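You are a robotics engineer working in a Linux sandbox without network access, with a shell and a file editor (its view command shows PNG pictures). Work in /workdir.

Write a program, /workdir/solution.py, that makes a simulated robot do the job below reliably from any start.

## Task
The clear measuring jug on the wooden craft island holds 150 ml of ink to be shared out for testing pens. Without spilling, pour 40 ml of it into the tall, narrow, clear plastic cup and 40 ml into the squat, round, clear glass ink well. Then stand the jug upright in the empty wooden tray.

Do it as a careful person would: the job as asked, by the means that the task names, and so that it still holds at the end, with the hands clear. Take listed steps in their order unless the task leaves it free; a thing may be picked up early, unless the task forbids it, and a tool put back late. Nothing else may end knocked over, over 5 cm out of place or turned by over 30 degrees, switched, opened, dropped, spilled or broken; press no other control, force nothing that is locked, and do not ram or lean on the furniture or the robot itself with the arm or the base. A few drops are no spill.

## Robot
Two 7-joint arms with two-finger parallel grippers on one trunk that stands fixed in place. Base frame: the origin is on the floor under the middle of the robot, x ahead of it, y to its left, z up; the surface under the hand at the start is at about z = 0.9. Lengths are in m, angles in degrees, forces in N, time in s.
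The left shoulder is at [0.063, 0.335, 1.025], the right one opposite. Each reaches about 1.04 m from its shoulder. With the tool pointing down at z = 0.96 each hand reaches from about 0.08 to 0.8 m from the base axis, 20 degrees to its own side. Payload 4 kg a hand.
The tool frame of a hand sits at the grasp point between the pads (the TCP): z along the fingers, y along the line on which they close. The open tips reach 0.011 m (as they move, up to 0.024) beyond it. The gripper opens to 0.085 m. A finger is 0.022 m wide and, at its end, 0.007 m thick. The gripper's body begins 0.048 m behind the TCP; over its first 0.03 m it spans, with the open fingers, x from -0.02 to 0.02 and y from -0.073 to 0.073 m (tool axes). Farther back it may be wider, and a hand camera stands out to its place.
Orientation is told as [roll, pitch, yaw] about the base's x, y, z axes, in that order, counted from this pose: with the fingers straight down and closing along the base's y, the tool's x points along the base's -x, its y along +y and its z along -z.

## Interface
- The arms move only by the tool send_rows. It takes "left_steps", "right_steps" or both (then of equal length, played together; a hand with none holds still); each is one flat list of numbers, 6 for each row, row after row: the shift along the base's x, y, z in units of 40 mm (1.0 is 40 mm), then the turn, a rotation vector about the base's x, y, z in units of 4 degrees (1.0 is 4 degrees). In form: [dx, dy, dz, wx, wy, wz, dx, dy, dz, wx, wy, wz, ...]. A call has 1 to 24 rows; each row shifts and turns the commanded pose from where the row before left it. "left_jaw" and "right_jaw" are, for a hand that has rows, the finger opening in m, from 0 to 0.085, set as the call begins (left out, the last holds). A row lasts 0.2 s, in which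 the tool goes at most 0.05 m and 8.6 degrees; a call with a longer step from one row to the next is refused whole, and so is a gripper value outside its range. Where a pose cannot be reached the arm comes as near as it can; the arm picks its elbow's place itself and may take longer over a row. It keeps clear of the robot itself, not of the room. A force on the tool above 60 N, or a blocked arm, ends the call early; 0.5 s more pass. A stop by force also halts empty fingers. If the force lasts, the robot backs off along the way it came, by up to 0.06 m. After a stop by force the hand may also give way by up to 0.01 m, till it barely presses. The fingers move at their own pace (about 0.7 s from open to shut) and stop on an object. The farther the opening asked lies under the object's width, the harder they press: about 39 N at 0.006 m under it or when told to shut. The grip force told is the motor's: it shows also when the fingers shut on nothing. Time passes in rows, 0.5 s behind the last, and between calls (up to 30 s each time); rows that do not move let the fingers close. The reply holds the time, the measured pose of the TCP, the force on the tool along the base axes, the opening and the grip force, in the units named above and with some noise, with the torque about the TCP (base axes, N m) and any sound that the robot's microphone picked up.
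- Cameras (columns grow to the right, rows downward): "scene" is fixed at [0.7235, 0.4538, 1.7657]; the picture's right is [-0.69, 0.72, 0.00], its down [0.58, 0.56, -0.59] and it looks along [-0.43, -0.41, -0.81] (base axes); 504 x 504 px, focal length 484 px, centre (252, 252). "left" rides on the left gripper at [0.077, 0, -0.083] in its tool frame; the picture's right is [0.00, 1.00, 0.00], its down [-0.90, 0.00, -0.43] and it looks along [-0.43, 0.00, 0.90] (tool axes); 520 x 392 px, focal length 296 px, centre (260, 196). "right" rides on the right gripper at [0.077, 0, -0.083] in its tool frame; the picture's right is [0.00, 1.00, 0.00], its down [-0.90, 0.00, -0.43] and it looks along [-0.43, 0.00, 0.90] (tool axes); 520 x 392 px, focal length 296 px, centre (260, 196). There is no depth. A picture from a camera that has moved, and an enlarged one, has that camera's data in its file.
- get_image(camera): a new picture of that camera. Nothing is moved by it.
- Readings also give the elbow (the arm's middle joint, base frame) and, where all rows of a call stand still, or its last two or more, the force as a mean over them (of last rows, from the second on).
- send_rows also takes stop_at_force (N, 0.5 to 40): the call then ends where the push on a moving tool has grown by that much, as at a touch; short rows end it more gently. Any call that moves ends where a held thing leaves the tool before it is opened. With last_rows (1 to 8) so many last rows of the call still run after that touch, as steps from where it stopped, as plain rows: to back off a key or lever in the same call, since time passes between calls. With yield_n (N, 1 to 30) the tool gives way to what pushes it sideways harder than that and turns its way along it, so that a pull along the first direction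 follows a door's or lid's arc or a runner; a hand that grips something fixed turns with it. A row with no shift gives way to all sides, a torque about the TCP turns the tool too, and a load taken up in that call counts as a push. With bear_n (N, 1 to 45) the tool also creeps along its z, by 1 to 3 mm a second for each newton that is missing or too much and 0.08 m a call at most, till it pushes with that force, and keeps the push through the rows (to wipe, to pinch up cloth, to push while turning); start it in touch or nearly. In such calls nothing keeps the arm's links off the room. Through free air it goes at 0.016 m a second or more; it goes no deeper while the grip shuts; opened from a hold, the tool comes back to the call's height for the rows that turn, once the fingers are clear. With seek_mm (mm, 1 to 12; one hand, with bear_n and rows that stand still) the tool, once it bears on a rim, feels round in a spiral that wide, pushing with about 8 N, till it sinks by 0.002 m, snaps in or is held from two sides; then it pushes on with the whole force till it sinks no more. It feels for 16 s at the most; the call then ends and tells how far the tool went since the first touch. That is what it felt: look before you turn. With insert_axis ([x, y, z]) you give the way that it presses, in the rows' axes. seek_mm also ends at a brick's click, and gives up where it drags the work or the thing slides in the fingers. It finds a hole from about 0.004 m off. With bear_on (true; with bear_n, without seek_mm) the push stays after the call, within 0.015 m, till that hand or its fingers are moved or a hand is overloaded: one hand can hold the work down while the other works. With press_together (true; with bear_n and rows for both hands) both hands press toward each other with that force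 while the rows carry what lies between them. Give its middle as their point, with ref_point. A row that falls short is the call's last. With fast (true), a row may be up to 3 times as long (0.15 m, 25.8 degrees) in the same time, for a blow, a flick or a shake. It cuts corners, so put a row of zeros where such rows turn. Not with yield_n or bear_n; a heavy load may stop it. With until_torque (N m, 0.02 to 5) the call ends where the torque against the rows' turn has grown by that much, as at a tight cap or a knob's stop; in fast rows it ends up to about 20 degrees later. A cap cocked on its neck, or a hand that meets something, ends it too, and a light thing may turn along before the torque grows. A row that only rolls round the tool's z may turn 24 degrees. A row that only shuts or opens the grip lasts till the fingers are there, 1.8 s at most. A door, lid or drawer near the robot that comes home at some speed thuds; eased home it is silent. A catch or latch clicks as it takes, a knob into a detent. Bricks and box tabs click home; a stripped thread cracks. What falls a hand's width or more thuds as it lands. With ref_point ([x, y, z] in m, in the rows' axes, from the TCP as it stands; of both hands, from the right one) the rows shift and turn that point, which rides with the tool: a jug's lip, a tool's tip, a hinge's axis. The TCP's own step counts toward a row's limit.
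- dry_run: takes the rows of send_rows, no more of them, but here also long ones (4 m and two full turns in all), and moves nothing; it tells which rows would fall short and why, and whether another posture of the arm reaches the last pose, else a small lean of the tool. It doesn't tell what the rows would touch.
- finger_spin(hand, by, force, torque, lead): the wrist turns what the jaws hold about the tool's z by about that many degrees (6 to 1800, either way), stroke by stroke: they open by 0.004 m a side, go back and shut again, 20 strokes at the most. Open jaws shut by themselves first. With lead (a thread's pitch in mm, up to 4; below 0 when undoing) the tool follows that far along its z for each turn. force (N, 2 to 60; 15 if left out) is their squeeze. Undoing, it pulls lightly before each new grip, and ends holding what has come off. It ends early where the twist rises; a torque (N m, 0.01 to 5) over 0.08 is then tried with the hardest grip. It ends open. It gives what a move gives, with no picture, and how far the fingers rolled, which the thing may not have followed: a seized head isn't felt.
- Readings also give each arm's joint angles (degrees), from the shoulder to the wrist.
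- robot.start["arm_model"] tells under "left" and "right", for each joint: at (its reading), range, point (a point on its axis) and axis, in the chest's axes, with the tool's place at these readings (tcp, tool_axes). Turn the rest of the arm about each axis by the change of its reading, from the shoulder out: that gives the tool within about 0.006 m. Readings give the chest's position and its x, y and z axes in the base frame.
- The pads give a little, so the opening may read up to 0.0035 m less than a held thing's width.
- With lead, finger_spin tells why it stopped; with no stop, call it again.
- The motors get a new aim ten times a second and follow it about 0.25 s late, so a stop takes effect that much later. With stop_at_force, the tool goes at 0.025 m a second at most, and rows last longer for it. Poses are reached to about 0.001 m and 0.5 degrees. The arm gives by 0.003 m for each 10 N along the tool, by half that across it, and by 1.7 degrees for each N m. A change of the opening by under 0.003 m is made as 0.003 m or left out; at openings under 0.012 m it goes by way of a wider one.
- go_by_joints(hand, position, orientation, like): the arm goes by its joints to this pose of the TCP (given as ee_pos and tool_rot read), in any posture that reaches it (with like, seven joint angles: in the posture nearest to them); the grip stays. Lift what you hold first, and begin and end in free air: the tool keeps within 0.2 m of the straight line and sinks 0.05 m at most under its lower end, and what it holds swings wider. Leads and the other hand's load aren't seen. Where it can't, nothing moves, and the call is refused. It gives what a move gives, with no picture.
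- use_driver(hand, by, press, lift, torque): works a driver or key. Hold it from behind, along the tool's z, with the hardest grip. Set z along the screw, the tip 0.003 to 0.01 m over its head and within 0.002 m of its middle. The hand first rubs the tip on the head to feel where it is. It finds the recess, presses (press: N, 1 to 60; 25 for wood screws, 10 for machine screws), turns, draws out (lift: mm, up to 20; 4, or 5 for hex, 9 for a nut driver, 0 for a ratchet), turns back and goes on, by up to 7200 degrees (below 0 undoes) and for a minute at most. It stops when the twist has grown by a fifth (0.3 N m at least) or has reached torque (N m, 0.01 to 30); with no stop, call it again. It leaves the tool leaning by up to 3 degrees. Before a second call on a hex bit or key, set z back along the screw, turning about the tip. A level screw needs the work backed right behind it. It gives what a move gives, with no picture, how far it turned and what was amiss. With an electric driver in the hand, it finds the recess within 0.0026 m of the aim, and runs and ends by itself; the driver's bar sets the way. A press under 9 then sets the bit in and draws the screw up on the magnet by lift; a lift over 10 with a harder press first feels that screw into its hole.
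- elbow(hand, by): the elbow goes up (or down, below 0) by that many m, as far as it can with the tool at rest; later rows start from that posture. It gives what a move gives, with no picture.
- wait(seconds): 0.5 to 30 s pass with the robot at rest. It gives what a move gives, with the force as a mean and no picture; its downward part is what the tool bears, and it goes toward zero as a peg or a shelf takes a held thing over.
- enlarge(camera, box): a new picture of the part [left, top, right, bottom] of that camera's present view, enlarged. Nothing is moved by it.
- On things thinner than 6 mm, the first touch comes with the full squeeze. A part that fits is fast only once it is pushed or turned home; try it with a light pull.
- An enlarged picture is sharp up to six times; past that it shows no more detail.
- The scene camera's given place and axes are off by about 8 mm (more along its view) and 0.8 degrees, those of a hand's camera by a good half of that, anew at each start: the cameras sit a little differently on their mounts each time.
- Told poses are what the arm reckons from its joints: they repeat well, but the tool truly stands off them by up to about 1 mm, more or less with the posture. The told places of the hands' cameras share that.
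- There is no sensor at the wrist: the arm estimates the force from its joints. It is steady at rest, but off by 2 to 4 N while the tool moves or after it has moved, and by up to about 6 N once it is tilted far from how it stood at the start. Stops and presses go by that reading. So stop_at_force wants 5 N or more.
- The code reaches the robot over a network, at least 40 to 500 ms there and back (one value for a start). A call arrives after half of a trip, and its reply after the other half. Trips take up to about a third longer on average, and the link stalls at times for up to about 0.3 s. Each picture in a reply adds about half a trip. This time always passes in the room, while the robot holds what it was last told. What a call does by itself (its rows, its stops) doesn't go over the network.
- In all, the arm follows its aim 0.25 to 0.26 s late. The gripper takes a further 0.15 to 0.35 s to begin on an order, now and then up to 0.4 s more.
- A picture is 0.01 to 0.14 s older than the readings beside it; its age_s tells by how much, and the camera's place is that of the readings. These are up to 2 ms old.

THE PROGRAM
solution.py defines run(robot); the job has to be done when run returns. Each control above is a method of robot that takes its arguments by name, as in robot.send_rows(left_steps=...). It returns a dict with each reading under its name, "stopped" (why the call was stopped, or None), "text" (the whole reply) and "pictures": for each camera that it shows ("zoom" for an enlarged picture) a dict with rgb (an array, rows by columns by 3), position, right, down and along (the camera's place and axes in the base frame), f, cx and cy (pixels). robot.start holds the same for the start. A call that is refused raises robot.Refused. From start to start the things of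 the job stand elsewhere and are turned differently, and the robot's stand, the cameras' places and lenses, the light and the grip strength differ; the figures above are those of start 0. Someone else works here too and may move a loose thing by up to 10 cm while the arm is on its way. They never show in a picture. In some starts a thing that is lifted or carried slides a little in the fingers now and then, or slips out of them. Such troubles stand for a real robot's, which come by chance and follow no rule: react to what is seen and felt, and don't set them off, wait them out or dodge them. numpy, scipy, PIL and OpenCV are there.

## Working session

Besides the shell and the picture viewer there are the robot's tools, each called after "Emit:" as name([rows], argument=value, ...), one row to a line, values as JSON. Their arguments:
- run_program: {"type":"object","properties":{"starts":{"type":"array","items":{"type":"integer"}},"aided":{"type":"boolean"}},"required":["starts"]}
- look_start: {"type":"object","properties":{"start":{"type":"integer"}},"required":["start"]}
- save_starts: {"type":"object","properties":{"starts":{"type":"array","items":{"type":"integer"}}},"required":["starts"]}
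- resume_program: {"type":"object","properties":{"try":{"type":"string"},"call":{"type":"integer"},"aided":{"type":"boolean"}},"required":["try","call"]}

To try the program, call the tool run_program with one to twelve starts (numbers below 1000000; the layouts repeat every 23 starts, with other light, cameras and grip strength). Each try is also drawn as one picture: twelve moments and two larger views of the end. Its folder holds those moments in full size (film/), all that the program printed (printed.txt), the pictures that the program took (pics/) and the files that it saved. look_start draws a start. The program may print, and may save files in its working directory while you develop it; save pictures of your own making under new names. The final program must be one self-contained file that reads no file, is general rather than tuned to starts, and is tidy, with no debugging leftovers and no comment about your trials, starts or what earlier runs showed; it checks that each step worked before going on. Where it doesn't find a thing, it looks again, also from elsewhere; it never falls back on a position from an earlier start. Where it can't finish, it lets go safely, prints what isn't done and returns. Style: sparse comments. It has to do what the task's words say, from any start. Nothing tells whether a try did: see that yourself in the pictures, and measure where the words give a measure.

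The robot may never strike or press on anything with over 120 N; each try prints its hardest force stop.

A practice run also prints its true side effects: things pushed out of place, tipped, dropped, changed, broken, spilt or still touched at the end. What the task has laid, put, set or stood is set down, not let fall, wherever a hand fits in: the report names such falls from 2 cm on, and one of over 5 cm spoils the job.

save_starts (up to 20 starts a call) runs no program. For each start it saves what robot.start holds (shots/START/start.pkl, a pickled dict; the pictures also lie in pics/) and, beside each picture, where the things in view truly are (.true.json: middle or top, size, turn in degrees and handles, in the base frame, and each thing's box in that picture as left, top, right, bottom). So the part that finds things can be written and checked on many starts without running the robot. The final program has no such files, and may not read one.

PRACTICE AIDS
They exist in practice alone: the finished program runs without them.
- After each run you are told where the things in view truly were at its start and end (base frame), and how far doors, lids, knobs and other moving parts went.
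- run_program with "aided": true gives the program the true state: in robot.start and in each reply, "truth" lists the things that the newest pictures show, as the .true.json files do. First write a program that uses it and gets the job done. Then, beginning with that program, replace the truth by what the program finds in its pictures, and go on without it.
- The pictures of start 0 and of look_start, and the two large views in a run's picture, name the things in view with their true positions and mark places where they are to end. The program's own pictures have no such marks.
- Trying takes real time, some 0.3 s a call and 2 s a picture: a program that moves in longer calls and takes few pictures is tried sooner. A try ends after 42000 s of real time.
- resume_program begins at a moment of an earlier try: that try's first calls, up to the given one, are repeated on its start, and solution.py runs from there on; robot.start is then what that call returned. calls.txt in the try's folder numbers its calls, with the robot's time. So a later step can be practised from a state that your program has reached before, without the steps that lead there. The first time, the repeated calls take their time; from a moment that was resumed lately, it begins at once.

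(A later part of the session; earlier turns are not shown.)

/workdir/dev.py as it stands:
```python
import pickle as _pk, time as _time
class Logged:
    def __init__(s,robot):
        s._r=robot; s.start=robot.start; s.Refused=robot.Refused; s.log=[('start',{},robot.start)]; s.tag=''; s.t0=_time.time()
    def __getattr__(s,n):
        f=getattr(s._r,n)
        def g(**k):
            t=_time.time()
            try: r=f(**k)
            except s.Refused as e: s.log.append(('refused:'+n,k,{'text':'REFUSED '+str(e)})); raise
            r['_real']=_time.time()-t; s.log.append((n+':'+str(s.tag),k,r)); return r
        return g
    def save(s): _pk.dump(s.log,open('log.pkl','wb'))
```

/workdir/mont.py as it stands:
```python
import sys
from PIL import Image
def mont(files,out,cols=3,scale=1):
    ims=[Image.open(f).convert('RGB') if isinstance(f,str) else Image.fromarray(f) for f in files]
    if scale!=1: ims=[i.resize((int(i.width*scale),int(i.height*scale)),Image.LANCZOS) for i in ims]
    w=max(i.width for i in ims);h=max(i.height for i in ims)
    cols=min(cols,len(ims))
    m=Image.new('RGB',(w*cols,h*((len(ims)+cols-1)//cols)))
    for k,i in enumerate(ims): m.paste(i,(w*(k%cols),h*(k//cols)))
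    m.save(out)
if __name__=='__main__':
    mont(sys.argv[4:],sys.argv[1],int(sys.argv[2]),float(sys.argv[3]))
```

```bash
cd /workdir && sed -n 1170,1664p solution.py
```

```text
UNKNOWN = [(0.55, y, 0.27, TABLE + 0.17) for y in (-0.45, -0.15, 0.15, 0.45)]  # the table before it has been seen
SURVEY = [(45, 62, 0.4, 0.06), (100, 48, 0.5, 0.04), (170, 58, 0.46, 0.12)]  # bearing, height, range, aim to the side


    """Things are not as planned; the step is planned anew."""


class Job:
    def __init__(self, robot):
        self.robot, self.body = robot, Body(robot)
        self.mounts = {hand: np.zeros(6) for hand in OTHER}
        self.jug, self.cup, self.well, self.tray = self.things = Jug(), Cup(), Well(), Tray()
        self.goals = [self.cup, self.well, self.tray]
        self.clutter = UNKNOWN
        self.full, self.doser = FULL, Doser()
        self.hand = self.hold = self.state = None  # who holds the jug, how, and where it is
        self.grasped = self.slide = None  # the hold as it was taken, and how far the jug has slid since
        self.gripped = None  # the grip's width when the hold was last measured
        self.loose = False
        self.retakes, self.turns = 4, 6  # how often the jug may yet be taken anew, or turned where it stands
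        self.stops = self.misses = 0  # how often its arm has been stopped, and a thing was not seen in its place

    def standing(self, but=()):
        """The things known to stand on the table."""
        return [t for t in self.things if t.values is not None and t not in but and not (t is self.jug and self.hand)]

    def posts(self, but=()):
        return self.clutter + [post for thing in self.standing(but) for post in thing.posts()]

    # ------------------------------------------------------------ looking

    def look(self, hand):
        return View(self.robot.get_image(camera=hand)["pictures"][hand], self.mounts[hand], self.width(hand) < 0.06)

    def zoom(self, hand, view, point, reach):
        """The part of the hand's present view that lies within reach of a point, enlarged."""
        size = np.array(view.rgb.shape[1::-1])
        half = np.clip(reach * view.scale(point) / size[1], 0.09, 0.5) * size
        middle = np.clip(view.project(point), half, size - half)
        reply = self.robot.enlarge(camera=hand, box=np.r_[middle - half, middle + half].astype(int).tolist())
        return View(reply["pictures"]["zoom"], self.mounts[hand])

    def survey(self):
        """Look the table over from several sides, true the cameras and find the things."""
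        views = [View(self.robot.start["pictures"][hand], self.mounts[hand]) for hand in OTHER]
        for shift in (0, 25, -25):
            for bearing, height, distance, aside in SURVEY:
                for hand, side in SIDE.items():
                    if self.body.aim_camera(hand, np.array([0.45, side * aside, TABLE]),
                                            side * rad(bearing + shift + np.array([0, 10, -10, 20, -20])),
                                            rad([height, height + 6]), [distance, distance - 0.05], UNKNOWN):
                        views.append(self.look(hand))
            if calibrate(views, list(self.mounts.values())) < 0.001:
                break
        else:
            raise Failed("the cameras do not agree on the table")
        self.bare = seen_from_all(views, lambda view: warmth(view) > 0.55, [0]) > 0.55
        for thing in (self.jug, self.tray, self.well, self.cup):
            if not self.pick_out(thing, views):
                self.find(thing)
            if thing is self.jug:
                self.find_handle()
        self.bare |= np.linalg.norm(REGION - self.jug.place, axis=2) < 0.095
        self.clutter = clutter(views, [post for thing in self.things for post in thing.posts()])

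    def pick_out(self, thing, views, within=1.0, strict=1.0):
        """Search the views for a thing, no farther than within from where it was; there, a weak match will do."""
        others = self.standing(but=[thing]) if isinstance(thing, Vessel) else []
        allowed = post_gap(REGION, [post for other in others for post in other.posts()]) > 0.005
        if thing.values is not None:
            allowed &= np.linalg.norm(REGION - thing.place, axis=2) < within
        values, match = thing.search(views, allowed)
        if match < 0.55 * thing.least or (match < strict * thing.least and not thing.is_at(values)):
            return False
        thing.values = thing.found = values
        return True

    def look_around(self, target, attempt, reach=None):
        """Views of a place from several sides, other ones at each attempt; enlarged if reach is given."""
        hands = sorted((hand for hand in OTHER if hand != self.hand), key=lambda hand: -SIDE[hand] * target[1])
        views, posts = [], self.posts() + [(*target[:2], 0.2, TABLE + 0.15)]
        shift = (0, 25, -25, 45)[(attempt + self.misses) % 4]
        for k, bearing in enumerate((60, 90, 160)):
            hand = hands[k % len(hands)]
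            bearings = SIDE[hand] * rad(bearing + shift + np.array([0, 15, -15, 30, -30]))
            if self.body.aim_camera(hand, target, bearings, rad([55, 65, 45]), [0.38 + 0.04 * attempt, 0.5], posts):
                view = self.look(hand)
                views.append(self.zoom(hand, view, target, reach) if reach else view)
        return views

    def find(self, thing):
        """Look for a thing from new sides: first near where it was, then all over the table."""
        views = []
        for attempt in range(4):
            near = thing.values is not None and attempt < 2
            views += self.look_around(thing.place if near else np.array([0.45, 0, TABLE]), attempt)
            if views and self.pick_out(thing, views, 0.17 if near else 1.0, 1 - 0.15 * attempt):
                return
        raise Failed(f"the {thing.name} was not found")

    def find_handle(self):
        views = []
        for attempt in range(4):
            views += self.look_around(self.jug.place + 0.08 * UP, attempt, 0.12)
            values, match = self.jug.face(views)
            if match > 0.11 - 0.01 * attempt and self.jug.is_at(values):
                self.jug.values, self.jug.faced = values, True
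                return
            before = self.jug.values
            self.find(self.jug)
            if not self.jug.is_at(before):
                views = []
        raise Failed("the jug's handle was not found")

    def in_place(self, thing, views):
        """Whether a thing still stands where it did; if so, a vessel's place is refined."""
        values, match = thing.check(views)
        if match > thing.sure and thing.is_at(values):
            if isinstance(thing, Vessel):
                thing.values = (thing.found + values) / 2
            return True
        return thing.doubts > 0 and match > thing.sure * 0.6 ** thing.doubts

    def find_again(self, thing):
        before = thing.values
        self.find(thing)
        self.misses += 1
        thing.doubts = thing.doubts + 1 if thing.is_at(before) else 0  # found where it was: it only shows badly
        raise Again(f"the {thing.name} is {np.linalg.norm(thing.values[:2] - before[:2]):.3f} m from where it was")

    def confirm(self, thing, views):
        if not self.in_place(thing, views):
            self.retire()
            self.find_again(thing)

    def confirm_vessel(self, vessel, view):
        self.confirm(vessel, [self.zoom(OTHER[self.hand], view, vessel.place + 0.5 * vessel.height * UP, 0.06)])
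        self.jug.amount = self.full - self.cup.amount - self.well.amount

    def check_hold(self, goal, view):
        """Measure how the jug sits in the fingers and make up for a small slide; after a large one, plan anew."""
        views = [self.look(self.hand)]
        if view is not None:
            views.append(self.zoom(OTHER[self.hand], view, jug_points(self.state, JUG_BALLS[1:2])[0], 0.1))
        slide, held, match = measure_slide(views, self.grasped, self.body.pose(self.hand), self.slide, self.jug.amount)
        if match > 0.11:
            self.slide = slide
            if goal is self.cup and not goal.doses and abs(held - self.full) > 18:  # it is not filled as told
                self.full = self.jug.amount = held
        true, hold, width = slid(self.grasped, self.slide), self.hold_for(goal), self.width(self.hand)
        off_pads = abs((BAR - true.p) @ true.R[:, 2] - PADS)
        self.loose = self.retakes > 0 and (match <= 0.11 or off_pads > 0.01 or abs(self.slide[2]) > rad(14))
        turned = np.linalg.norm(turn_of(hold.R @ self.hold.R.T))
        self.doser.doubt(0.0001 + 0.002 * turned + 2 * abs(width - self.gripped))
        self.gripped = width
        if turned > rad(6) or (self.loose and isinstance(goal, Vessel)):
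            self.retire()
            raise Again("the jug has slid in the fingers")
        self.set_hold(hold)
        self.move([self.state])

    # ------------------------------------------------------------ handling the jug

    def set_hold(self, hold):
        self.hold = hold
        self.body.loads[self.hand] = (JUG_BALLS - hold.p) @ hold.R

    def hold_for(self, goal):
        """The measured hold; to stand the jug, its roll is made up for only as far as the wrist does not sink."""
        hold = slid(self.grasped, self.slide)
        sinks = 0 if isinstance(goal, Vessel) else max(hold.R[2, 2], 0)
        back = spin([1, 0, 0], -sinks * np.sign(hold.R[1, 2]))
        return Hold(back @ hold.p, back @ hold.R)

    def width(self, hand):
        return self.body.state[hand + "_grip_width"]

    def measured_state(self):
        p, R = self.body.pose(self.hand)
        axes = R @ self.hold.R.T
        yaw, tilt = np.arctan2(-axes[0, 1], axes[1, 1]), np.arctan2(axes[2, 0], axes[2, 2])
        return np.r_[p + axes @ (LIP - self.hold.p), yaw, tilt]

    def check_grip(self, stopped):
        """Raise if the jug has left the fingers or its motion was cut short."""
        if self.width(self.hand) < 0.004 or "left the tool" in (stopped or ""):
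            self.let_go()
            self.find(self.jug)
            raise Again("the jug slipped out of the fingers")
        if stopped:
            self.state = self.measured_state()
            self.state[4] = min(self.state[4], READY_TILT)
            self.body.line(self.hand, *self.hold.tool(self.state))
        self.body.lift_elbow(self.hand)
        if stopped:
            self.stops += stopped != "out of reach"
            raise (Again if self.stops < 3 else Failed)(f"the {self.hand} arm was stopped: {stopped}")

    def move(self, states, step=0.012):
        """Take the jug to one state in a straight line, or through many, one to a row."""
        p, R = self.hold.tool(np.array(states))
        if len(states) == 1:
            self.check_grip(self.body.line(self.hand, p[0], R[0], step))
        else:
            self.check_grip(self.body.rows(self.hand, zip(p, R)))
        self.state = states[-1]

    def retire(self):
        """Lift the held jug clear of whatever stands on the table."""
        if self.hand and raised(self.state, CARRY_HEIGHT)[2] > self.state[2] + 0.005:
            self.move([raised(self.state, CARRY_HEIGHT)], 0.02)

    def withdraw(self, hand, thickness, back=None):
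        """Open the fingers a little, back off from the handle and rise."""
        p, R = self.body.aim[hand]
        back = p - BACK_OFF * R[:, 2] if back is None else back
        self.jug.faced = False
        self.body.jaw(hand, thickness + 0.02)
        self.body.line(hand, back, step=0.012)
        self.body.line(hand, back + RISE * UP)
        self.body.jaw(hand, 0.085)

    def let_go(self):
        hand, state = self.hand, self.measured_state()
        self.jug.values = np.r_[jug_points(state, np.zeros((1, 3)))[0, :2], state[3]]
        self.hand = self.hold = self.state = None
        self.loose = False
        del self.body.loads[hand]
        self.withdraw(hand, BAR_WIDTH)

    def make_way(self, hand, postures):
        """Get the other arm out of the way of the given postures."""
        other, sweep = OTHER[hand], self.body.solid(hand, postures)
        if ball_gap(*self.body.solid(other), *sweep) < 0.05:
            self.body.stow(other, self.posts(), sweep)
        if ball_gap(*self.body.solid(other), *sweep) < 0.01:
            raise Failed(f"the {other} arm could not make way")

    def obstacles(self, hand):
        """The posts that a carry has to keep clear of, with the other arm's shoulder."""
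        return self.posts(but=[self.jug]) + [(*self.body.arms[OTHER[hand]].points[1, :2], 0.06, 1.35)]

    def legs(self, goals, hold=None):
        """First legs toward the goals as (hand, leg), the best first."""
        hand = self.hand
        if not hand:
            return self.grasps(standing(self.jug.place, self.jug.values[2]), goals)
        start = self.body.joints(hand)[None], (hold or self.hold_for(goals[0]))[None], self.state[None]
        return [(hand, leg) for leg in plan(self.body.arms[hand], *start, goals, self.obstacles(hand))]

    def grasps(self, state, goals, leans=LEANS):
        for lean in leans:
            found = [(hand, leg) for hand, arm in self.body.arms.items()
                     for leg in plan_grasp(arm, state, lean, goals, self.obstacles(hand))]
            if found:
                break
        return sorted(found, key=lambda item: (-item[1].reach, item[1].cost))

    def spots(self):
        """Bare places between the arms, roomy ones near the jug first."""
        room = CELL * ndimage.distance_transform_edt(self.bare)
        room = np.minimum(room, post_gap(REGION, self.posts(but=[self.jug])))
        x, y, _ = np.moveaxis(REGION, -1, 0)
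        way = np.linalg.norm(REGION[..., :2] - (self.state if self.hand else self.jug.place)[:2], axis=2)
        awkward = np.maximum(0.37 - x, 0) + np.maximum(np.abs(y) - 0.32, 0)
        score = np.where((x > 0.31) & (x < 0.54) & (np.abs(y) < 0.42) & (room > 0.08),
                         1 + np.minimum(room, 0.1) - 0.1 * np.abs(y) - 0.15 * way - 3 * awkward, 0)
        for _ in range(6):
            if score.max() > 0:
                place = REGION.reshape(-1, 3)[score.argmax()]
                score[np.linalg.norm(REGION - place, axis=2) < 0.06] = 0
                yield Spot(place)

    def detour(self):
        """The best carry to a spot from which a new grasp leads on to the goals, as (spot, hand, leg)."""
        best, merit = None, (0, 0)
        for spot in self.spots():
            tried = []
            for hand, leg in self.legs([spot]):
                if len(tried) < 5 and all(abs(wrap(leg.end[3] - yaw)) > 0.6 for yaw in tried):
                    tried.append(leg.end[3])
                    for _, onward in self.grasps(leg.end, self.goals)[:1]:
                        if (onward.reach, -onward.cost - leg.cost) > merit:
                            best, merit = (spot, hand, leg), (onward.reach, -onward.cost - leg.cost)
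                    if merit > (len(self.goals), -0.7 - 0.8 * len(self.goals)):
                        return best
        return best

    def next_leg(self):
        """The next carry: to the next goal or, if this grasp is loose or cannot get there, to a spot."""
        direct = [(self.goals[0], hand, leg) for hand, leg in self.legs(self.goals)[:1]]
        if direct and (self.goals[0] is self.tray or not self.loose):
            return direct[0]
        detour = self.detour()
        if direct:
            self.retakes = self.retakes - 1 if detour else 0
        elif not detour and self.turns:
            self.turns -= 1  # any spot will do, since the jug can be turned there
            detour = next(((spot, *way) for hold in (None, self.hold) for spot in self.spots()
                           for way in self.legs([spot], hold)), None)
        if not direct and not detour:
            trouble = Again if self.hand and self.body.lift_elbow(self.hand, 0.6) else Failed
            raise trouble(f"no way to bring the jug to the {self.goals[0].name}")
        return detour or direct[0]

    def take(self, hand, leg, thickness):
        """Close the hand on a part of the handle that is so thick."""
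        body, (p, R) = self.body, leg.hold.tool(leg.start)
        aside = 0.003 * heading(leg.start[3])
        back = p + aside - BACK_OFF * R[:, 2]
        above = body.arms[hand].solve(leg.q[None], back[None] + RISE * UP, R[None], 8)[0][0]
        self.make_way(hand, np.vstack([np.linspace(body.joints(hand), above, 8), leg.q]))
        if not body.swing(hand, above, self.posts()):
            body.stow(hand, self.posts())
            raise Again("the way to the jug was not free")
        if not self.jug.doubts and not self.jug.glimpsed(self.look(hand)):
            self.find_again(self.jug)
        if (body.line(hand, back, R, stop_at_force=8, **{hand + "_jaw": thickness + 0.02})
                or not self.in_place(self.jug, [self.look(hand)])
                or body.line(hand, p + aside, stop_at_force=8) or body.line(hand, p)
                or abs(body.jaw(hand, 0) - thickness) > 0.005):
            self.withdraw(hand, thickness, back + max(body.aim[hand][0][2] - back[2], 0) * UP)
            self.find_again(self.jug)
        self.jug.doubts = 0

    def turn_jug(self):
        """If the handle points awkwardly, turn the jug by it where it stands; tells whether it did."""
        foot, yaw, ways = self.jug.place, self.jug.values[2], []
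        if not self.turns or self.grasps(standing(foot, yaw), self.goals, LEANS[:1]):
            return False
        for turn in rad([25, -25, 45, -45, 65, -65, 90, -90, 120, -120]):
            path = standing(foot, yaw + turn * np.r_[0, eased(4 + int(abs(turn) / rad(4)))])
            legs = [(hand, leg) for hand, arm in self.body.arms.items()
                    for leg in plan_turn(arm, path, self.obstacles(hand))]
            if legs and jug_gap(path, self.posts(but=[self.jug])).min() > 0.008:
                for _, onward in self.grasps(path[-1], self.goals, LEANS[:1])[:1]:
                    nearest = min(legs, key=lambda item: -SIDE[item[0]] * foot[1])
                    ways.append(((onward.reach, -onward.cost - 0.5 * abs(turn)), path, *nearest))
        if not ways:
            return False
        _, path, hand, leg = max(ways, key=lambda way: way[0])
        self.turns -= 1
        self.take(hand, leg, YOKE_WIDTH)
        self.make_way(hand, leg.postures)
        self.body.rows(hand, zip(*leg.hold.tool(path[1:])))
        self.jug.values[2] = leg.end[3]
        self.withdraw(hand, YOKE_WIDTH)
        self.find(self.jug)
        return True

    def pick_up(self, hand, leg):
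        self.take(hand, leg, BAR_WIDTH)
        self.hand, self.state, self.grasped, self.slide = hand, leg.start, leg.hold, np.zeros(4)
        self.gripped, self.doser = self.width(hand), Doser()
        self.set_hold(leg.hold)
        self.move([leg.start + 0.025 * LIFT], 0.007)
        self.jug.base = 0.0

    def carry(self, leg, hover):
        self.set_hold(leg.hold)
        self.make_way(self.hand, leg.postures)
        arm = self.body.arms[self.hand]
        for count in range(12, 90, 2):
            states = carry(arm, self.hold[None], leg.start[None], leg.end[None], hover, leg.style[None], count)[0]
            p, R = self.hold.tool(states)
            if (np.linalg.norm(np.diff(p, axis=0), axis=1).max() < 0.035
                    and np.linalg.norm(turn_of(R[1:] @ transpose(R[:-1])), axis=1).max() < rad(8)):
                break
        self.move(states[:1])
        self.move(states[1:])

    def watch(self, leg):
        """Bring the free hand's camera to the side of where the leg ends; gives its view."""
        other, yaw = OTHER[self.hand], leg.end[3]
        target = jug_points(leg.end, np.array([[-0.04, 0, 0.1]]))[0] * [1, 1, 0] + (TABLE + 0.08) * UP
        sides = np.ravel([[angle, -angle] for angle in (125, 108, 90, 140, 70)])
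        if not self.body.aim_camera(other, target, yaw + rad(sides), rad([28, 38, 48]), [0.28, 0.36], self.posts(),
                                    self.body.solid(self.hand, leg.postures[15:])):
            return None
        return self.look(other)

    def put_down(self, end, leeway=0.015):
        """Lower the jug onto the state end until it bears there, and let go."""
        p, R = self.hold.tool(end)
        stopped = (self.body.line(self.hand, p + 0.006 * UP, R, stop_at_force=9)
                   or self.body.line(self.hand, p - 0.015 * UP, step=0.002, stop_at_force=6))
        self.state = self.measured_state()
        self.check_grip(None)
        if self.state[2] > end[2] + leeway + 0.05 * abs(self.slide[2]):
            self.bare &= np.linalg.norm(REGION[..., :2] - jug_points(end, np.zeros((1, 3)))[0, :2], axis=2) > 0.04
            self.retire()
            raise Again("the jug met something on its way down")
        self.let_go()

    def set_down(self, goal, leg):
        hand, view = self.hand, self.watch(leg)
        if goal is self.tray:
            self.confirm(goal, [self.look(hand)] + ([view] if view else self.look_around(goal.place, 0)))
        if not view:
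            self.make_way(hand, leg.postures[15:])
        self.check_hold(goal, view)
        self.put_down(leg.end)
        self.jug.base = goal.floor
        if view is None or not self.pick_out(self.jug, [self.look(OTHER[hand])], 0.04):
            self.find(self.jug)
        if goal is self.tray and not goal.holds(self.jug):
            raise Again("the jug is not in the tray")

    # ------------------------------------------------------------ pouring

    def fill(self, vessel, leg):
        """Pour in doses, reading the level after each."""
        view, yaw = self.watch(leg), leg.end[3]
        if view is None or vessel.doubts > 2:
            vessel.barred.append(yaw)
            vessel.doubts = min(vessel.doubts, 1)
            raise Again(f"the {vessel.name} cannot be watched there")
        self.confirm_vessel(vessel, view)
        self.move([pouring(vessel, yaw, READY_TILT) + 0.03 * LIFT], 0.02)
        self.check_hold(vessel, view)
        self.move([pouring(vessel, yaw, READY_TILT)])
        self.confirm_vessel(vessel, view)
        self.doser.doubt(0.0003)
        while vessel.amount < SHARE - 2.5:
            self.check_hold(vessel, view)
            if vessel.doses > (8 if vessel.amount else 2):
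                raise Failed(f"the level in the {vessel.name} does not rise as it should")
            held = self.jug.amount
            top = self.doser.choose(held, SHARE - vessel.amount)
            vessel.doses += 1
            self.move(pouring(vessel, yaw, dose_tilts(top)))
            self.robot.wait(seconds=1)
            self.confirm_vessel(vessel, view)
            if abs(self.width(self.hand) - self.gripped) < 0.0005:
                self.doser.learn(held, top, held - self.jug.amount)
        self.retire()

    # ------------------------------------------------------------ the whole

    def step(self):
        if not self.hand:
            if not self.jug.faced:
                self.find_handle()
            if self.turn_jug():
                return
        goal, hand, leg = self.next_leg()
        if not self.hand:
            self.pick_up(hand, leg)
            return
        self.carry(leg, goal.hover)
        if isinstance(goal, Vessel):
            self.fill(goal, leg)
        else:
            self.set_down(goal, leg)
        if goal is self.goals[0]:
            self.goals.pop(0)

    def work(self):
        self.survey()
        for _ in range(36):
            try:
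                self.step()
            except Again as news:
                print(f"Planning anew: {news}.")
            if not self.goals:
                return
        raise Failed("too many setbacks")

    def leave(self):
        """Stand the jug somewhere safe if it is still held, and take the hands away."""
        for goal in [self.tray, Spot(self.jug.place), *self.spots()] if self.hand else []:
            with suppress(Again, Failed, self.robot.Refused):
                for _, leg in self.legs([goal])[:1] if self.hand else []:
                    self.carry(leg, goal.hover)
                    self.put_down(leg.end, 0.03)
        for hand in OTHER:
            if hand != self.hand:
                self.body.stow(hand, self.posts())


def run(robot):
    job = Job(robot)
    try:
        job.work()
    except Exception as trouble:  # whatever it is, the jug still has to be put down
        print(f"Stopped: {trouble}.")
    job.leave()
    print(f"The cup holds {job.cup.amount:.0f} ml and the ink well {job.well.amount:.0f} ml.")
    for goal in job.goals:
        step = "standing the jug in the tray" if goal is job.tray else f"filling the {goal.name}"
        print(f"Not done, or not seen to be done: {step}.")
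    if job.hand:
        print(f"No safe place was within reach, so the {job.hand} hand still holds the jug.")
```

```bash
cd /workdir && diff solution.py tmp/final_027.py && echo same; ls runs/ | grep ^028; ls runs/028_start4010 runs/028_start4010/pics | head -100; cat tmp/s1.py
```

```text
same
028_start4003
028_start4004
028_start4006
028_start4008
028_start4009
028_start4010
028_start4014
028_start4015
028_start4016
028_start4019
028_start4020
028_start4021
runs/028_start4010:
calls.txt
film
film.png
pics
printed.txt
solution.py

runs/028_start4010/pics:
000_left.json
000_left.png
000_right.json
000_right.png
000_scene.json
000_scene.png
002_left.json
002_left.png
005_right.json
005_right.png
007_left.json
007_left.png
010_right.json
010_right.png
013_left.json
013_left.png
016_right.json
016_right.png
019_left.json
019_left.png
020_zoom.json
020_zoom.png
022_right.json
022_right.png
024_zoom.json
024_zoom.png
027_left.json
027_left.png
028_zoom.json
028_zoom.png
031_left.json
031_left.png
033_right.json
033_right.png
036_left.json
036_left.png
039_left.json
039_left.png
041_left.json
041_left.png
055_left.json
055_left.png
057_right.json
057_right.png
060_left.json
060_left.png
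062_left.json
062_left.png
063_zoom.json
063_zoom.png
066_right.json
066_right.png
067_zoom.json
067_zoom.png
069_left.json
069_left.png
070_zoom.json
070_zoom.png
075_left.json
075_left.png
077_left.json
077_left.png
087_right.json
087_right.png
088_zoom.json
088_zoom.png
091_right.json
091_right.png
093_right.json
093_right.png
098_right.json
098_right.png
101_right.json
101_right.png
103_right.json
103_right.png
106_right.json
106_right.png
112_right.json
112_right.png
115_right.json
115_right.png
117_right.json
117_right.png
122_right.json
122_right.png
123_zoom.json
123_zoom.png
125_left.json
125_left.png
126_zoom.json
from lab import *
from PIL import Image
ims=[[],[]]
for run in sorted(glob.glob('runs/%s_*'%sys.argv[1])):
    L=pickle.load(open(run+'/log.pkl','rb')); t=0; out=[]; low=9; F=0
    for tag,k,r in L:
        t=r.get('time_s',t)
        for l in r.get('text','').split('\n'):
            if any(w in l for w in('leant','sound','thud','REFUSED','heard','out of reach')): out.append('%.0f %s %s'%(t,tag[:10],l[:70]))
        if r.get('stopped') and k.get('stop_at_force')!=6: out.append('%.0f stop%s %s'%(t,k.get('stop_at_force'),r['stopped'][:60]))
        if 'left_elbow' in r: low=min(low,r['left_elbow'][2],r['right_elbow'][2])
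    E=events(run); touch=[l.split()[-1] for l in open(run+'/notes.txt') if ' touch ' in l]
    print(run[-4:],'elbow %.2f'%low,touch,'turns',[l.split()[-1] for l in open(run+'/notes.txt') if ' turn ' in l],out)
    for n,(name,C) in enumerate((('cup',Cup),('ink well',Well))):
        i=max(i for i,e in enumerate(E) if e.kind=='dose' and e.name==name); e=E[i]; v=E[i-1].views[-1]; v.mount=e.mounts[v.hand]; c=C(); c.values=e.values[name]
        d=np.linspace(0,.06,601); d40=d[np.searchsorted(1e6*c.area*(c.bore+c.taper*d/2)**2*d,40)]
        P=placed(c.ink(d40+c.forms[-1][1]*0+.0017),c.values); u=v.project(P[len(P)//2:]); m=v.project(c.place+.02*UP); s=v.scale(c.place)*.042; k=130/(2*s)
        im=cv2.warpAffine(v.rgb,np.array([[k,0,65-k*m[0]],[0,k,65-k*m[1]]]),(130,130),flags=cv2.INTER_AREA)
        for p in u[::max(1,len(u)//8)]: cv2.circle(im,tuple(((p-m)*k+65).round().astype(int).tolist()),1,(0,255,0),-1)
        cv2.putText(im,'%.1f'%e.now,(2,12),0,.45,(255,255,255)); ims[n].append(im)
Image.fromarray(np.vstack([np.hstack(r) for r in ims])).save('tmp/levels.png')
```

View /workdir/runs/028_start4010/film.png

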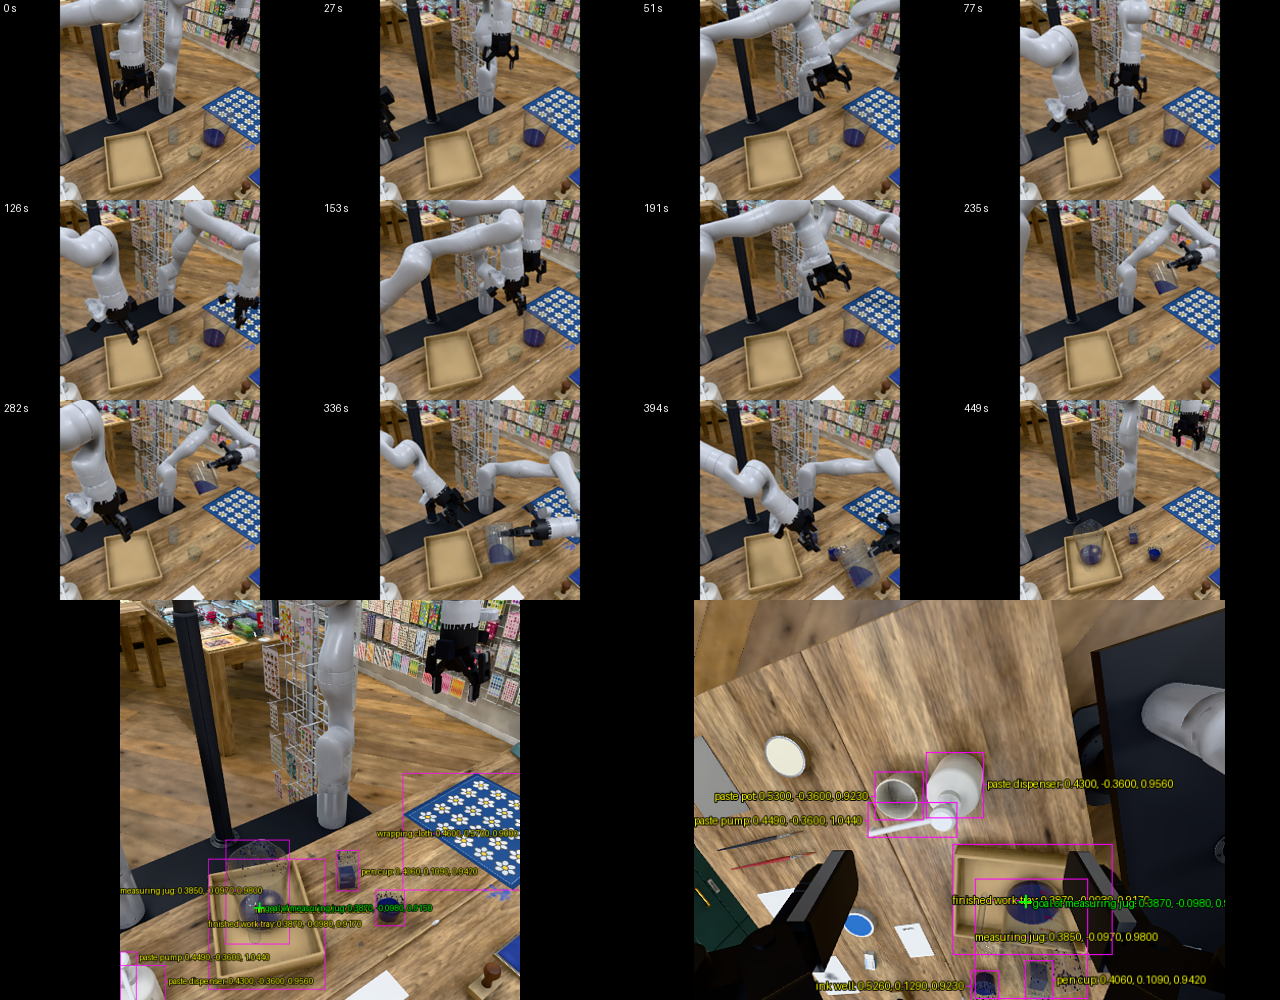

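```bash
cd /workdir && cat lab.py; cat py.sh; sed -n 1,100p runs/028_start4010/calls.txt | cut -c1-150; cat runs/028_start4010/pics/002_left.json
```

```text
import glob,pickle,time,os,sys
for f in sorted(glob.glob('/workdir/src/*.py')): exec(compile(open(f).read(),f,'exec'))
from mont import mont
np.set_printoptions(linewidth=200,suppress=True,precision=3)
def load(run):
    L=pickle.load(open(run+'/log.pkl','rb')); M={h:np.zeros(6) for h in OTHER}; V=[]; T={}; st=L[0][2]
    for tag,k,r in L:
        if 'left_ee_pos' in r: st=r
        for t in r.get('truth',[]): T[t['name']]=t
        for c,p in r.get('pictures',{}).items():
            h=k['camera'] if c=='zoom' else c
            if h=='scene': continue
            v=View(p,M[h]); v.tag=tag.split(':')[-1]; v.hand=h; v.zoom=c=='zoom'; v.truth=dict(T); v.state=st; V.append(v)
    if os.path.exists(run+'/mount.pkl'):
        for h,m in pickle.load(open(run+'/mount.pkl','rb')).items(): M[h][:]=m
    return V,M
def survey(V): return [v for v in V if not v.zoom and v.tag in('start','s0','s1','s2')]
def jugtruth(T):
    j=T['measuring jug']; yaw=rad(j['yaw']); J=np.array(j['centre'])-.0135*heading(yaw); J[2]=TABLE; return J,yaw
RUNS=sorted(glob.glob('runs/011_*'))
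def draw(v,P,lines=None,im=None,col=(255,0,0),k=2,dots=False):
    if im is None: im=cv2.resize(v.rgb,None,fx=k,fy=k,interpolation=cv2.INTER_CUBIC)
    a,b,s,_=trace(v,P,lines); u=v.project(P); u=u[a]*(1-s)+u[b]*s
    for p in (v.project(P) if dots else u[::2]): cv2.circle(im,tuple(np.clip(((p+.5)*k-.5)*16,-1e6,1e6).astype(int).tolist()),16,col,-1,cv2.LINE_AA,4)
    return im
def plane(v,origin,ax,ay,w,h,res=.00025):
    g=origin+np.arange(0,w,res)[None,:,None]*ax+np.arange(0,h,res)[:,None,None]*ay
    return sample(v.rgb,v.project(g))
NAMES={'jug':'measuring jug','cup':'pen cup','ink well':'ink well','tray':'finished work tray'}
def true_values(T,th):
    if th.name=='jug': J,y=jugtruth(T); return np.r_[J[:2],y]
    t=T[NAMES[th.name]]; return np.r_[t['centre'][:2],rad(t['yaw'])]
def err(x,T,th):
    if x is None: return 'none'
    d=x-true_values(T,th); per={'jug':360,'cup':90,'ink well':1e-9,'tray':180}[th.name]
    return '%5.1f %5.1f %4.0f'%(d[0]*1000,d[1]*1000,(np.degrees(d[2])+per/2)%per-per/2)
def events(run):
    """notes with the views taken since the previous note"""
    L=pickle.load(open(run+'/log.pkl','rb')); M={h:np.zeros(6) for h in OTHER}; T={}; st=L[0][2]; out=[]; V=[]; ALL=[]
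    for tag,k,r in L:
        if tag.startswith('note'):
            for h in M: M[h][:]=k['mounts'][h]
            e=type('E',(),{})(); e.__dict__.update(k); e.kind=tag[5:]; e.views=V; e.all=list(ALL); e.truth=dict(T); e.st=st; e.run=run; e.start=L[0][2]; V=[]
            if e.hand:
                e.tool=(np.array(st[e.hand+'_ee_pos']),Rotation.from_euler('xyz',st[e.hand+'_tool_rot'],degrees=True).as_matrix()@TOOL_ZERO); e.H=Hold(*e.hold)
            out.append(e); continue
        if 'left_ee_pos' in r: st=r
        for t in r.get('truth',[]): T[t['name']]=t
        for c,p in r.get('pictures',{}).items():
            h=k['camera'] if c=='zoom' else c
            if h=='scene': continue
            v=View(p,M[h],st[h+'_grip_width']<.04); v.hand=h; v.zoom=c=='zoom'; V.append(v); ALL.append(v)
    return out
def drawjug(v,tool,h,a,k=1):
    A=tool[1]@h.R.T; im=None
    for cc,l,_ in JUG_LINES+[(HANDLE_TOP,None,0),(HANDLE_BAR,None,0),(ink_in_jug(A[2],a),None,0)]: im=draw(v,tool[0]+(cc-h.p)@A.T,l,im,k=k,col=(0,255,0))
    return im
def nominal(e):
    k=int(e.H.R[0,1]*HOLDS.R[0,0,1]<0); n=int(e.run.split('start')[-1]); p=GRIP.copy()
    if '012_' in e.run: p[2]=.118 if n%2 else .127
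    return Hold(p,HOLDS.R[k])
def holderr(e,h):
    p,R=e.tool; A=R@h.R.T; j=e.truth['measuring jug']
    c=p+A@(np.array([.0135,0,.0725])-h.p)-j['centre']; g=p+A@(np.array([.0935,0,.08])-h.p)-j['handles'][0]
    return np.r_[c@A*1000,g@A*1000,np.degrees(np.arccos(A[2,2]))-j['tilt']]
def truehold(e):
    h0=nominal(e)
    def H(x): B=Rotation.from_rotvec(-x[3:]).as_matrix(); return Hold(h0.p-B@x[:3],B@h0.R)
    r=least_squares(lambda x:np.r_[holderr(e,H(x)),x[:3]*[200,500,30],x[3:]*3],np.zeros(6)); return H(r.x),np.r_[r.x[:3]*1000,np.degrees(r.x[3:])]
def cached(f):
    D=pickle.load(open(f,'rb'))
    for d in D:
        v=View.__new__(View); v.__dict__.update(d['view']); v.log=np.log(v.rgb.astype(np.float32)+12); d['view']=v
    return D
def upright(v,place,im=None,w=.07,h=.1,res=.00027,z0=-.015):
    a=unit((place-v.eye)*[1,1,0]); r=np.cross(a,UP); d=unit(place+.02*UP-v.eye); u=np.cross(r,d)
    g=place+(np.arange(0,w,res)-w/2)[None,:,None]*r+(np.arange(0,h,res)[::-1]+z0-.005)[:,None,None]*u
    return sample(v.rgb if im is None else im,v.project(g))
def trueslide(e,g):
    r=least_squares(lambda x:np.r_[holderr(e,slid(g,x))*[1,1,1,1,1,1,.7],x*[300,1500,20,20,3,1]],np.zeros(6)); return r.x
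def fmt(s): return '%s %s'%((np.array(s[:3])*1e3).round(1),np.degrees(s[3:6]).round(1))

def slid6(grasp, values):
    back = Rotation.from_rotvec(-values[3:6]).as_matrix()
    return Hold(grasp.p - back @ values[:3], back @ grasp.R)
#!/bin/bash
cd /workdir; OMP_NUM_THREADS=1 OPENBLAS_NUM_THREADS=1 PYTHONPATH=/workdir:$PYTHONPATH exec python3 "$@"
1 3.8 s go_by_joints
2 4.1 s get_image
3 15.3 s go_by_joints
4 15.5 s get_image
5 18.2 s go_by_joints
6 18.4 s get_image
7 21.7 s go_by_joints
8 21.9 s get_image
9 26.8 s go_by_joints
10 27.0 s get_image
11 32.1 s go_by_joints
12 32.3 s get_image
13 45.6 s go_by_joints
14 45.8 s get_image
15 46.1 s enlarge
16 50.6 s go_by_joints
17 50.8 s get_image
18 51.1 s enlarge
19 58.9 s go_by_joints
20 59.1 s get_image
21 59.5 s enlarge
22 68.4 s go_by_joints
23 68.7 s get_image
24 72.2 s go_by_joints
25 72.4 s get_image
26 77.0 s go_by_joints
27 77.2 s get_image
28 110.9 s go_by_joints
29 111.1 s get_image
30 115.1 s send_rows
31 115.3 s get_image
32 118.8 s send_rows
33 119.7 s send_rows
34 121.2 s send_rows
35 125.0 s send_rows
36 126.3 s send_rows
37 128.8 s send_rows
38 130.9 s send_rows
39 133.0 s send_rows
40 140.0 s go_by_joints
41 140.2 s get_image
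42 143.9 s go_by_joints
43 144.1 s get_image
44 153.3 s go_by_joints
45 153.5 s get_image
46 160.5 s go_by_joints
47 160.7 s get_image
48 161.0 s enlarge
49 164.9 s go_by_joints
50 165.1 s get_image
51 165.4 s enlarge
52 173.1 s go_by_joints
53 173.3 s get_image
54 173.7 s enlarge
55 191.4 s go_by_joints
56 196.3 s go_by_joints
57 196.5 s get_image
58 200.6 s send_rows
59 200.8 s get_image
60 204.3 s send_rows
61 205.2 s send_rows
62 206.7 s send_rows
63 208.7 s send_rows
64 211.2 s send_rows
65 215.0 s send_rows
66 219.4 s go_by_joints
67 219.6 s get_image
68 219.9 s enlarge
69 223.8 s go_by_joints
70 227.8 s go_by_joints
71 228.1 s get_image
72 229.6 s go_by_joints
73 229.8 s get_image
74 235.3 s go_by_joints
75 239.8 s go_by_joints
76 242.8 s go_by_joints
77 243.1 s get_image
78 249.8 s go_by_joints
79 250.0 s get_image
80 253.4 s go_by_joints
81 253.6 s get_image
82 257.8 s go_by_joints
83 260.3 s go_by_joints
84 260.6 s get_image
85 266.5 s go_by_joints
86 270.7 s go_by_joints
87 273.4 s go_by_joints
88 276.1 s go_by_joints
89 276.3 s get_image
90 281.5 s go_by_joints
91 281.8 s get_image
92 287.1 s go_by_joints
93 287.4 s get_image
94 290.6 s send_rows
95 295.1 s send_rows
96 299.9 s go_by_joints
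97 300.1 s get_image
98 300.4 s enlarge
99 302.1 s send_rows
100 302.4 s get_image
{"position": [0.5825, 0.1923, 1.253], "right": [0.709, -0.7052, 0.0005], "down": [-0.6231, -0.6262, 0.4687], "along": [-0.3302, -0.3327, -0.8834], "f": 295.5, "cx": 260.0, "cy": 196.0, "age_s": 0.024}
```

```bash
cd /workdir; cat build.sh; cat final.py; ls src tmp | head -150
```

```text
#!/bin/bash
cd /workdir; cat src/*.py dev.py devjob.py "$@" > solution.py; python3 -c "import ast;ast.parse(open('solution.py').read())" && python3 -m pyflakes solution.py 2>/dev/null | head
import glob,re,ast
s='\n\n\n'.join(open(f).read().strip('\n') for f in sorted(glob.glob('/workdir/src/*.py')))+'\n'
s=s.replace('    def note(self, *args):\n        pass\n\n','')
s=re.sub(r'^ *self\.note\(.*\)\n','',s,flags=re.M)
assert 'note' not in s
ast.parse(s); open('/workdir/solution.py','w').write(s)
names=re.findall(r'[A-Za-z_]\w*',s)
import collections; C=collections.Counter(names)
defs=set(re.findall(r'(?:def|class) (\w+)',s))|set(re.findall(r'\b[A-Z][A-Z_]{2,}\b',s))|set(re.findall(r'self\.(\w+)',s))
print('once:',[d for d in defs if C[d]==1],'lines',s.count('\n'),'long',[(i+1,len(l)) for i,l in enumerate(s.split('\n')) if len(l)>120])
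src:
a_geom.py
b_arm.py
c_plan.py
d_robot.py
e_view.py
f_fit.py
g_jug.py
h_things.py
i_job.py

tmp:
R.pkl
a.png
above.png
base.pkl
c1.py
c2.py
c3.py
c4.py
c5.py
c6.py
c7.py
cal004.pkl
cal24.py
d1.py
d10.py
d11.py
d12.py
d2.py
d3.py
d4.py
d5.py
d6.py
d7.py
d8.py
d9.py
dbg1.py
doses013.pkl
doses014.pkl
e1.py
e2.py
e3.py
e30.py
e31.py
e32.py
e33.py
e34.py
e35.py
e36.py
e37.py
e4.py
e5.py
e6.py
e7.py
f1.py
f2.py
f3.py
f4.py
f5.py
f7.py
f8.py
face_cases.pkl
final_022.py
final_027.py
flip.py
forms.pkl
g0.py
g1.py
g10.py
g2.py
g3.py
g4.py
g5.py
g6.py
g7.py
g7.txt
g8.py
g9.py
h1.py
h10.py
h11.py
h12.py
h13.py
h14.py
h2.py
h3.py
h4.py
h5.py
h6.py
h7.py
h8.py
h9.py
holds.pkl
left0.png
levels.png
m.png
m1.png
m1.py
m2.png
m9.py
mk.py
mock1.txt
mock2.txt
probe24.py
r1.py
r2.py
r3.py
r4.py
rack.png
reread.pkl
room.py
rows.pkl
s1.py
s2.py
s3.py
s4.py
scenes0.png
scenes1.png
src_015
src_016
src_017
src_018
src_022
src_024
src_027
t1.py
t2.py
t3.py
t4.py
t5.py
t6.py
th.py
u1.py
u2.py
u3.py
u4.py
u5.py
u6.py
u7.py
v30.py
vary24.py
vary_move.py
```

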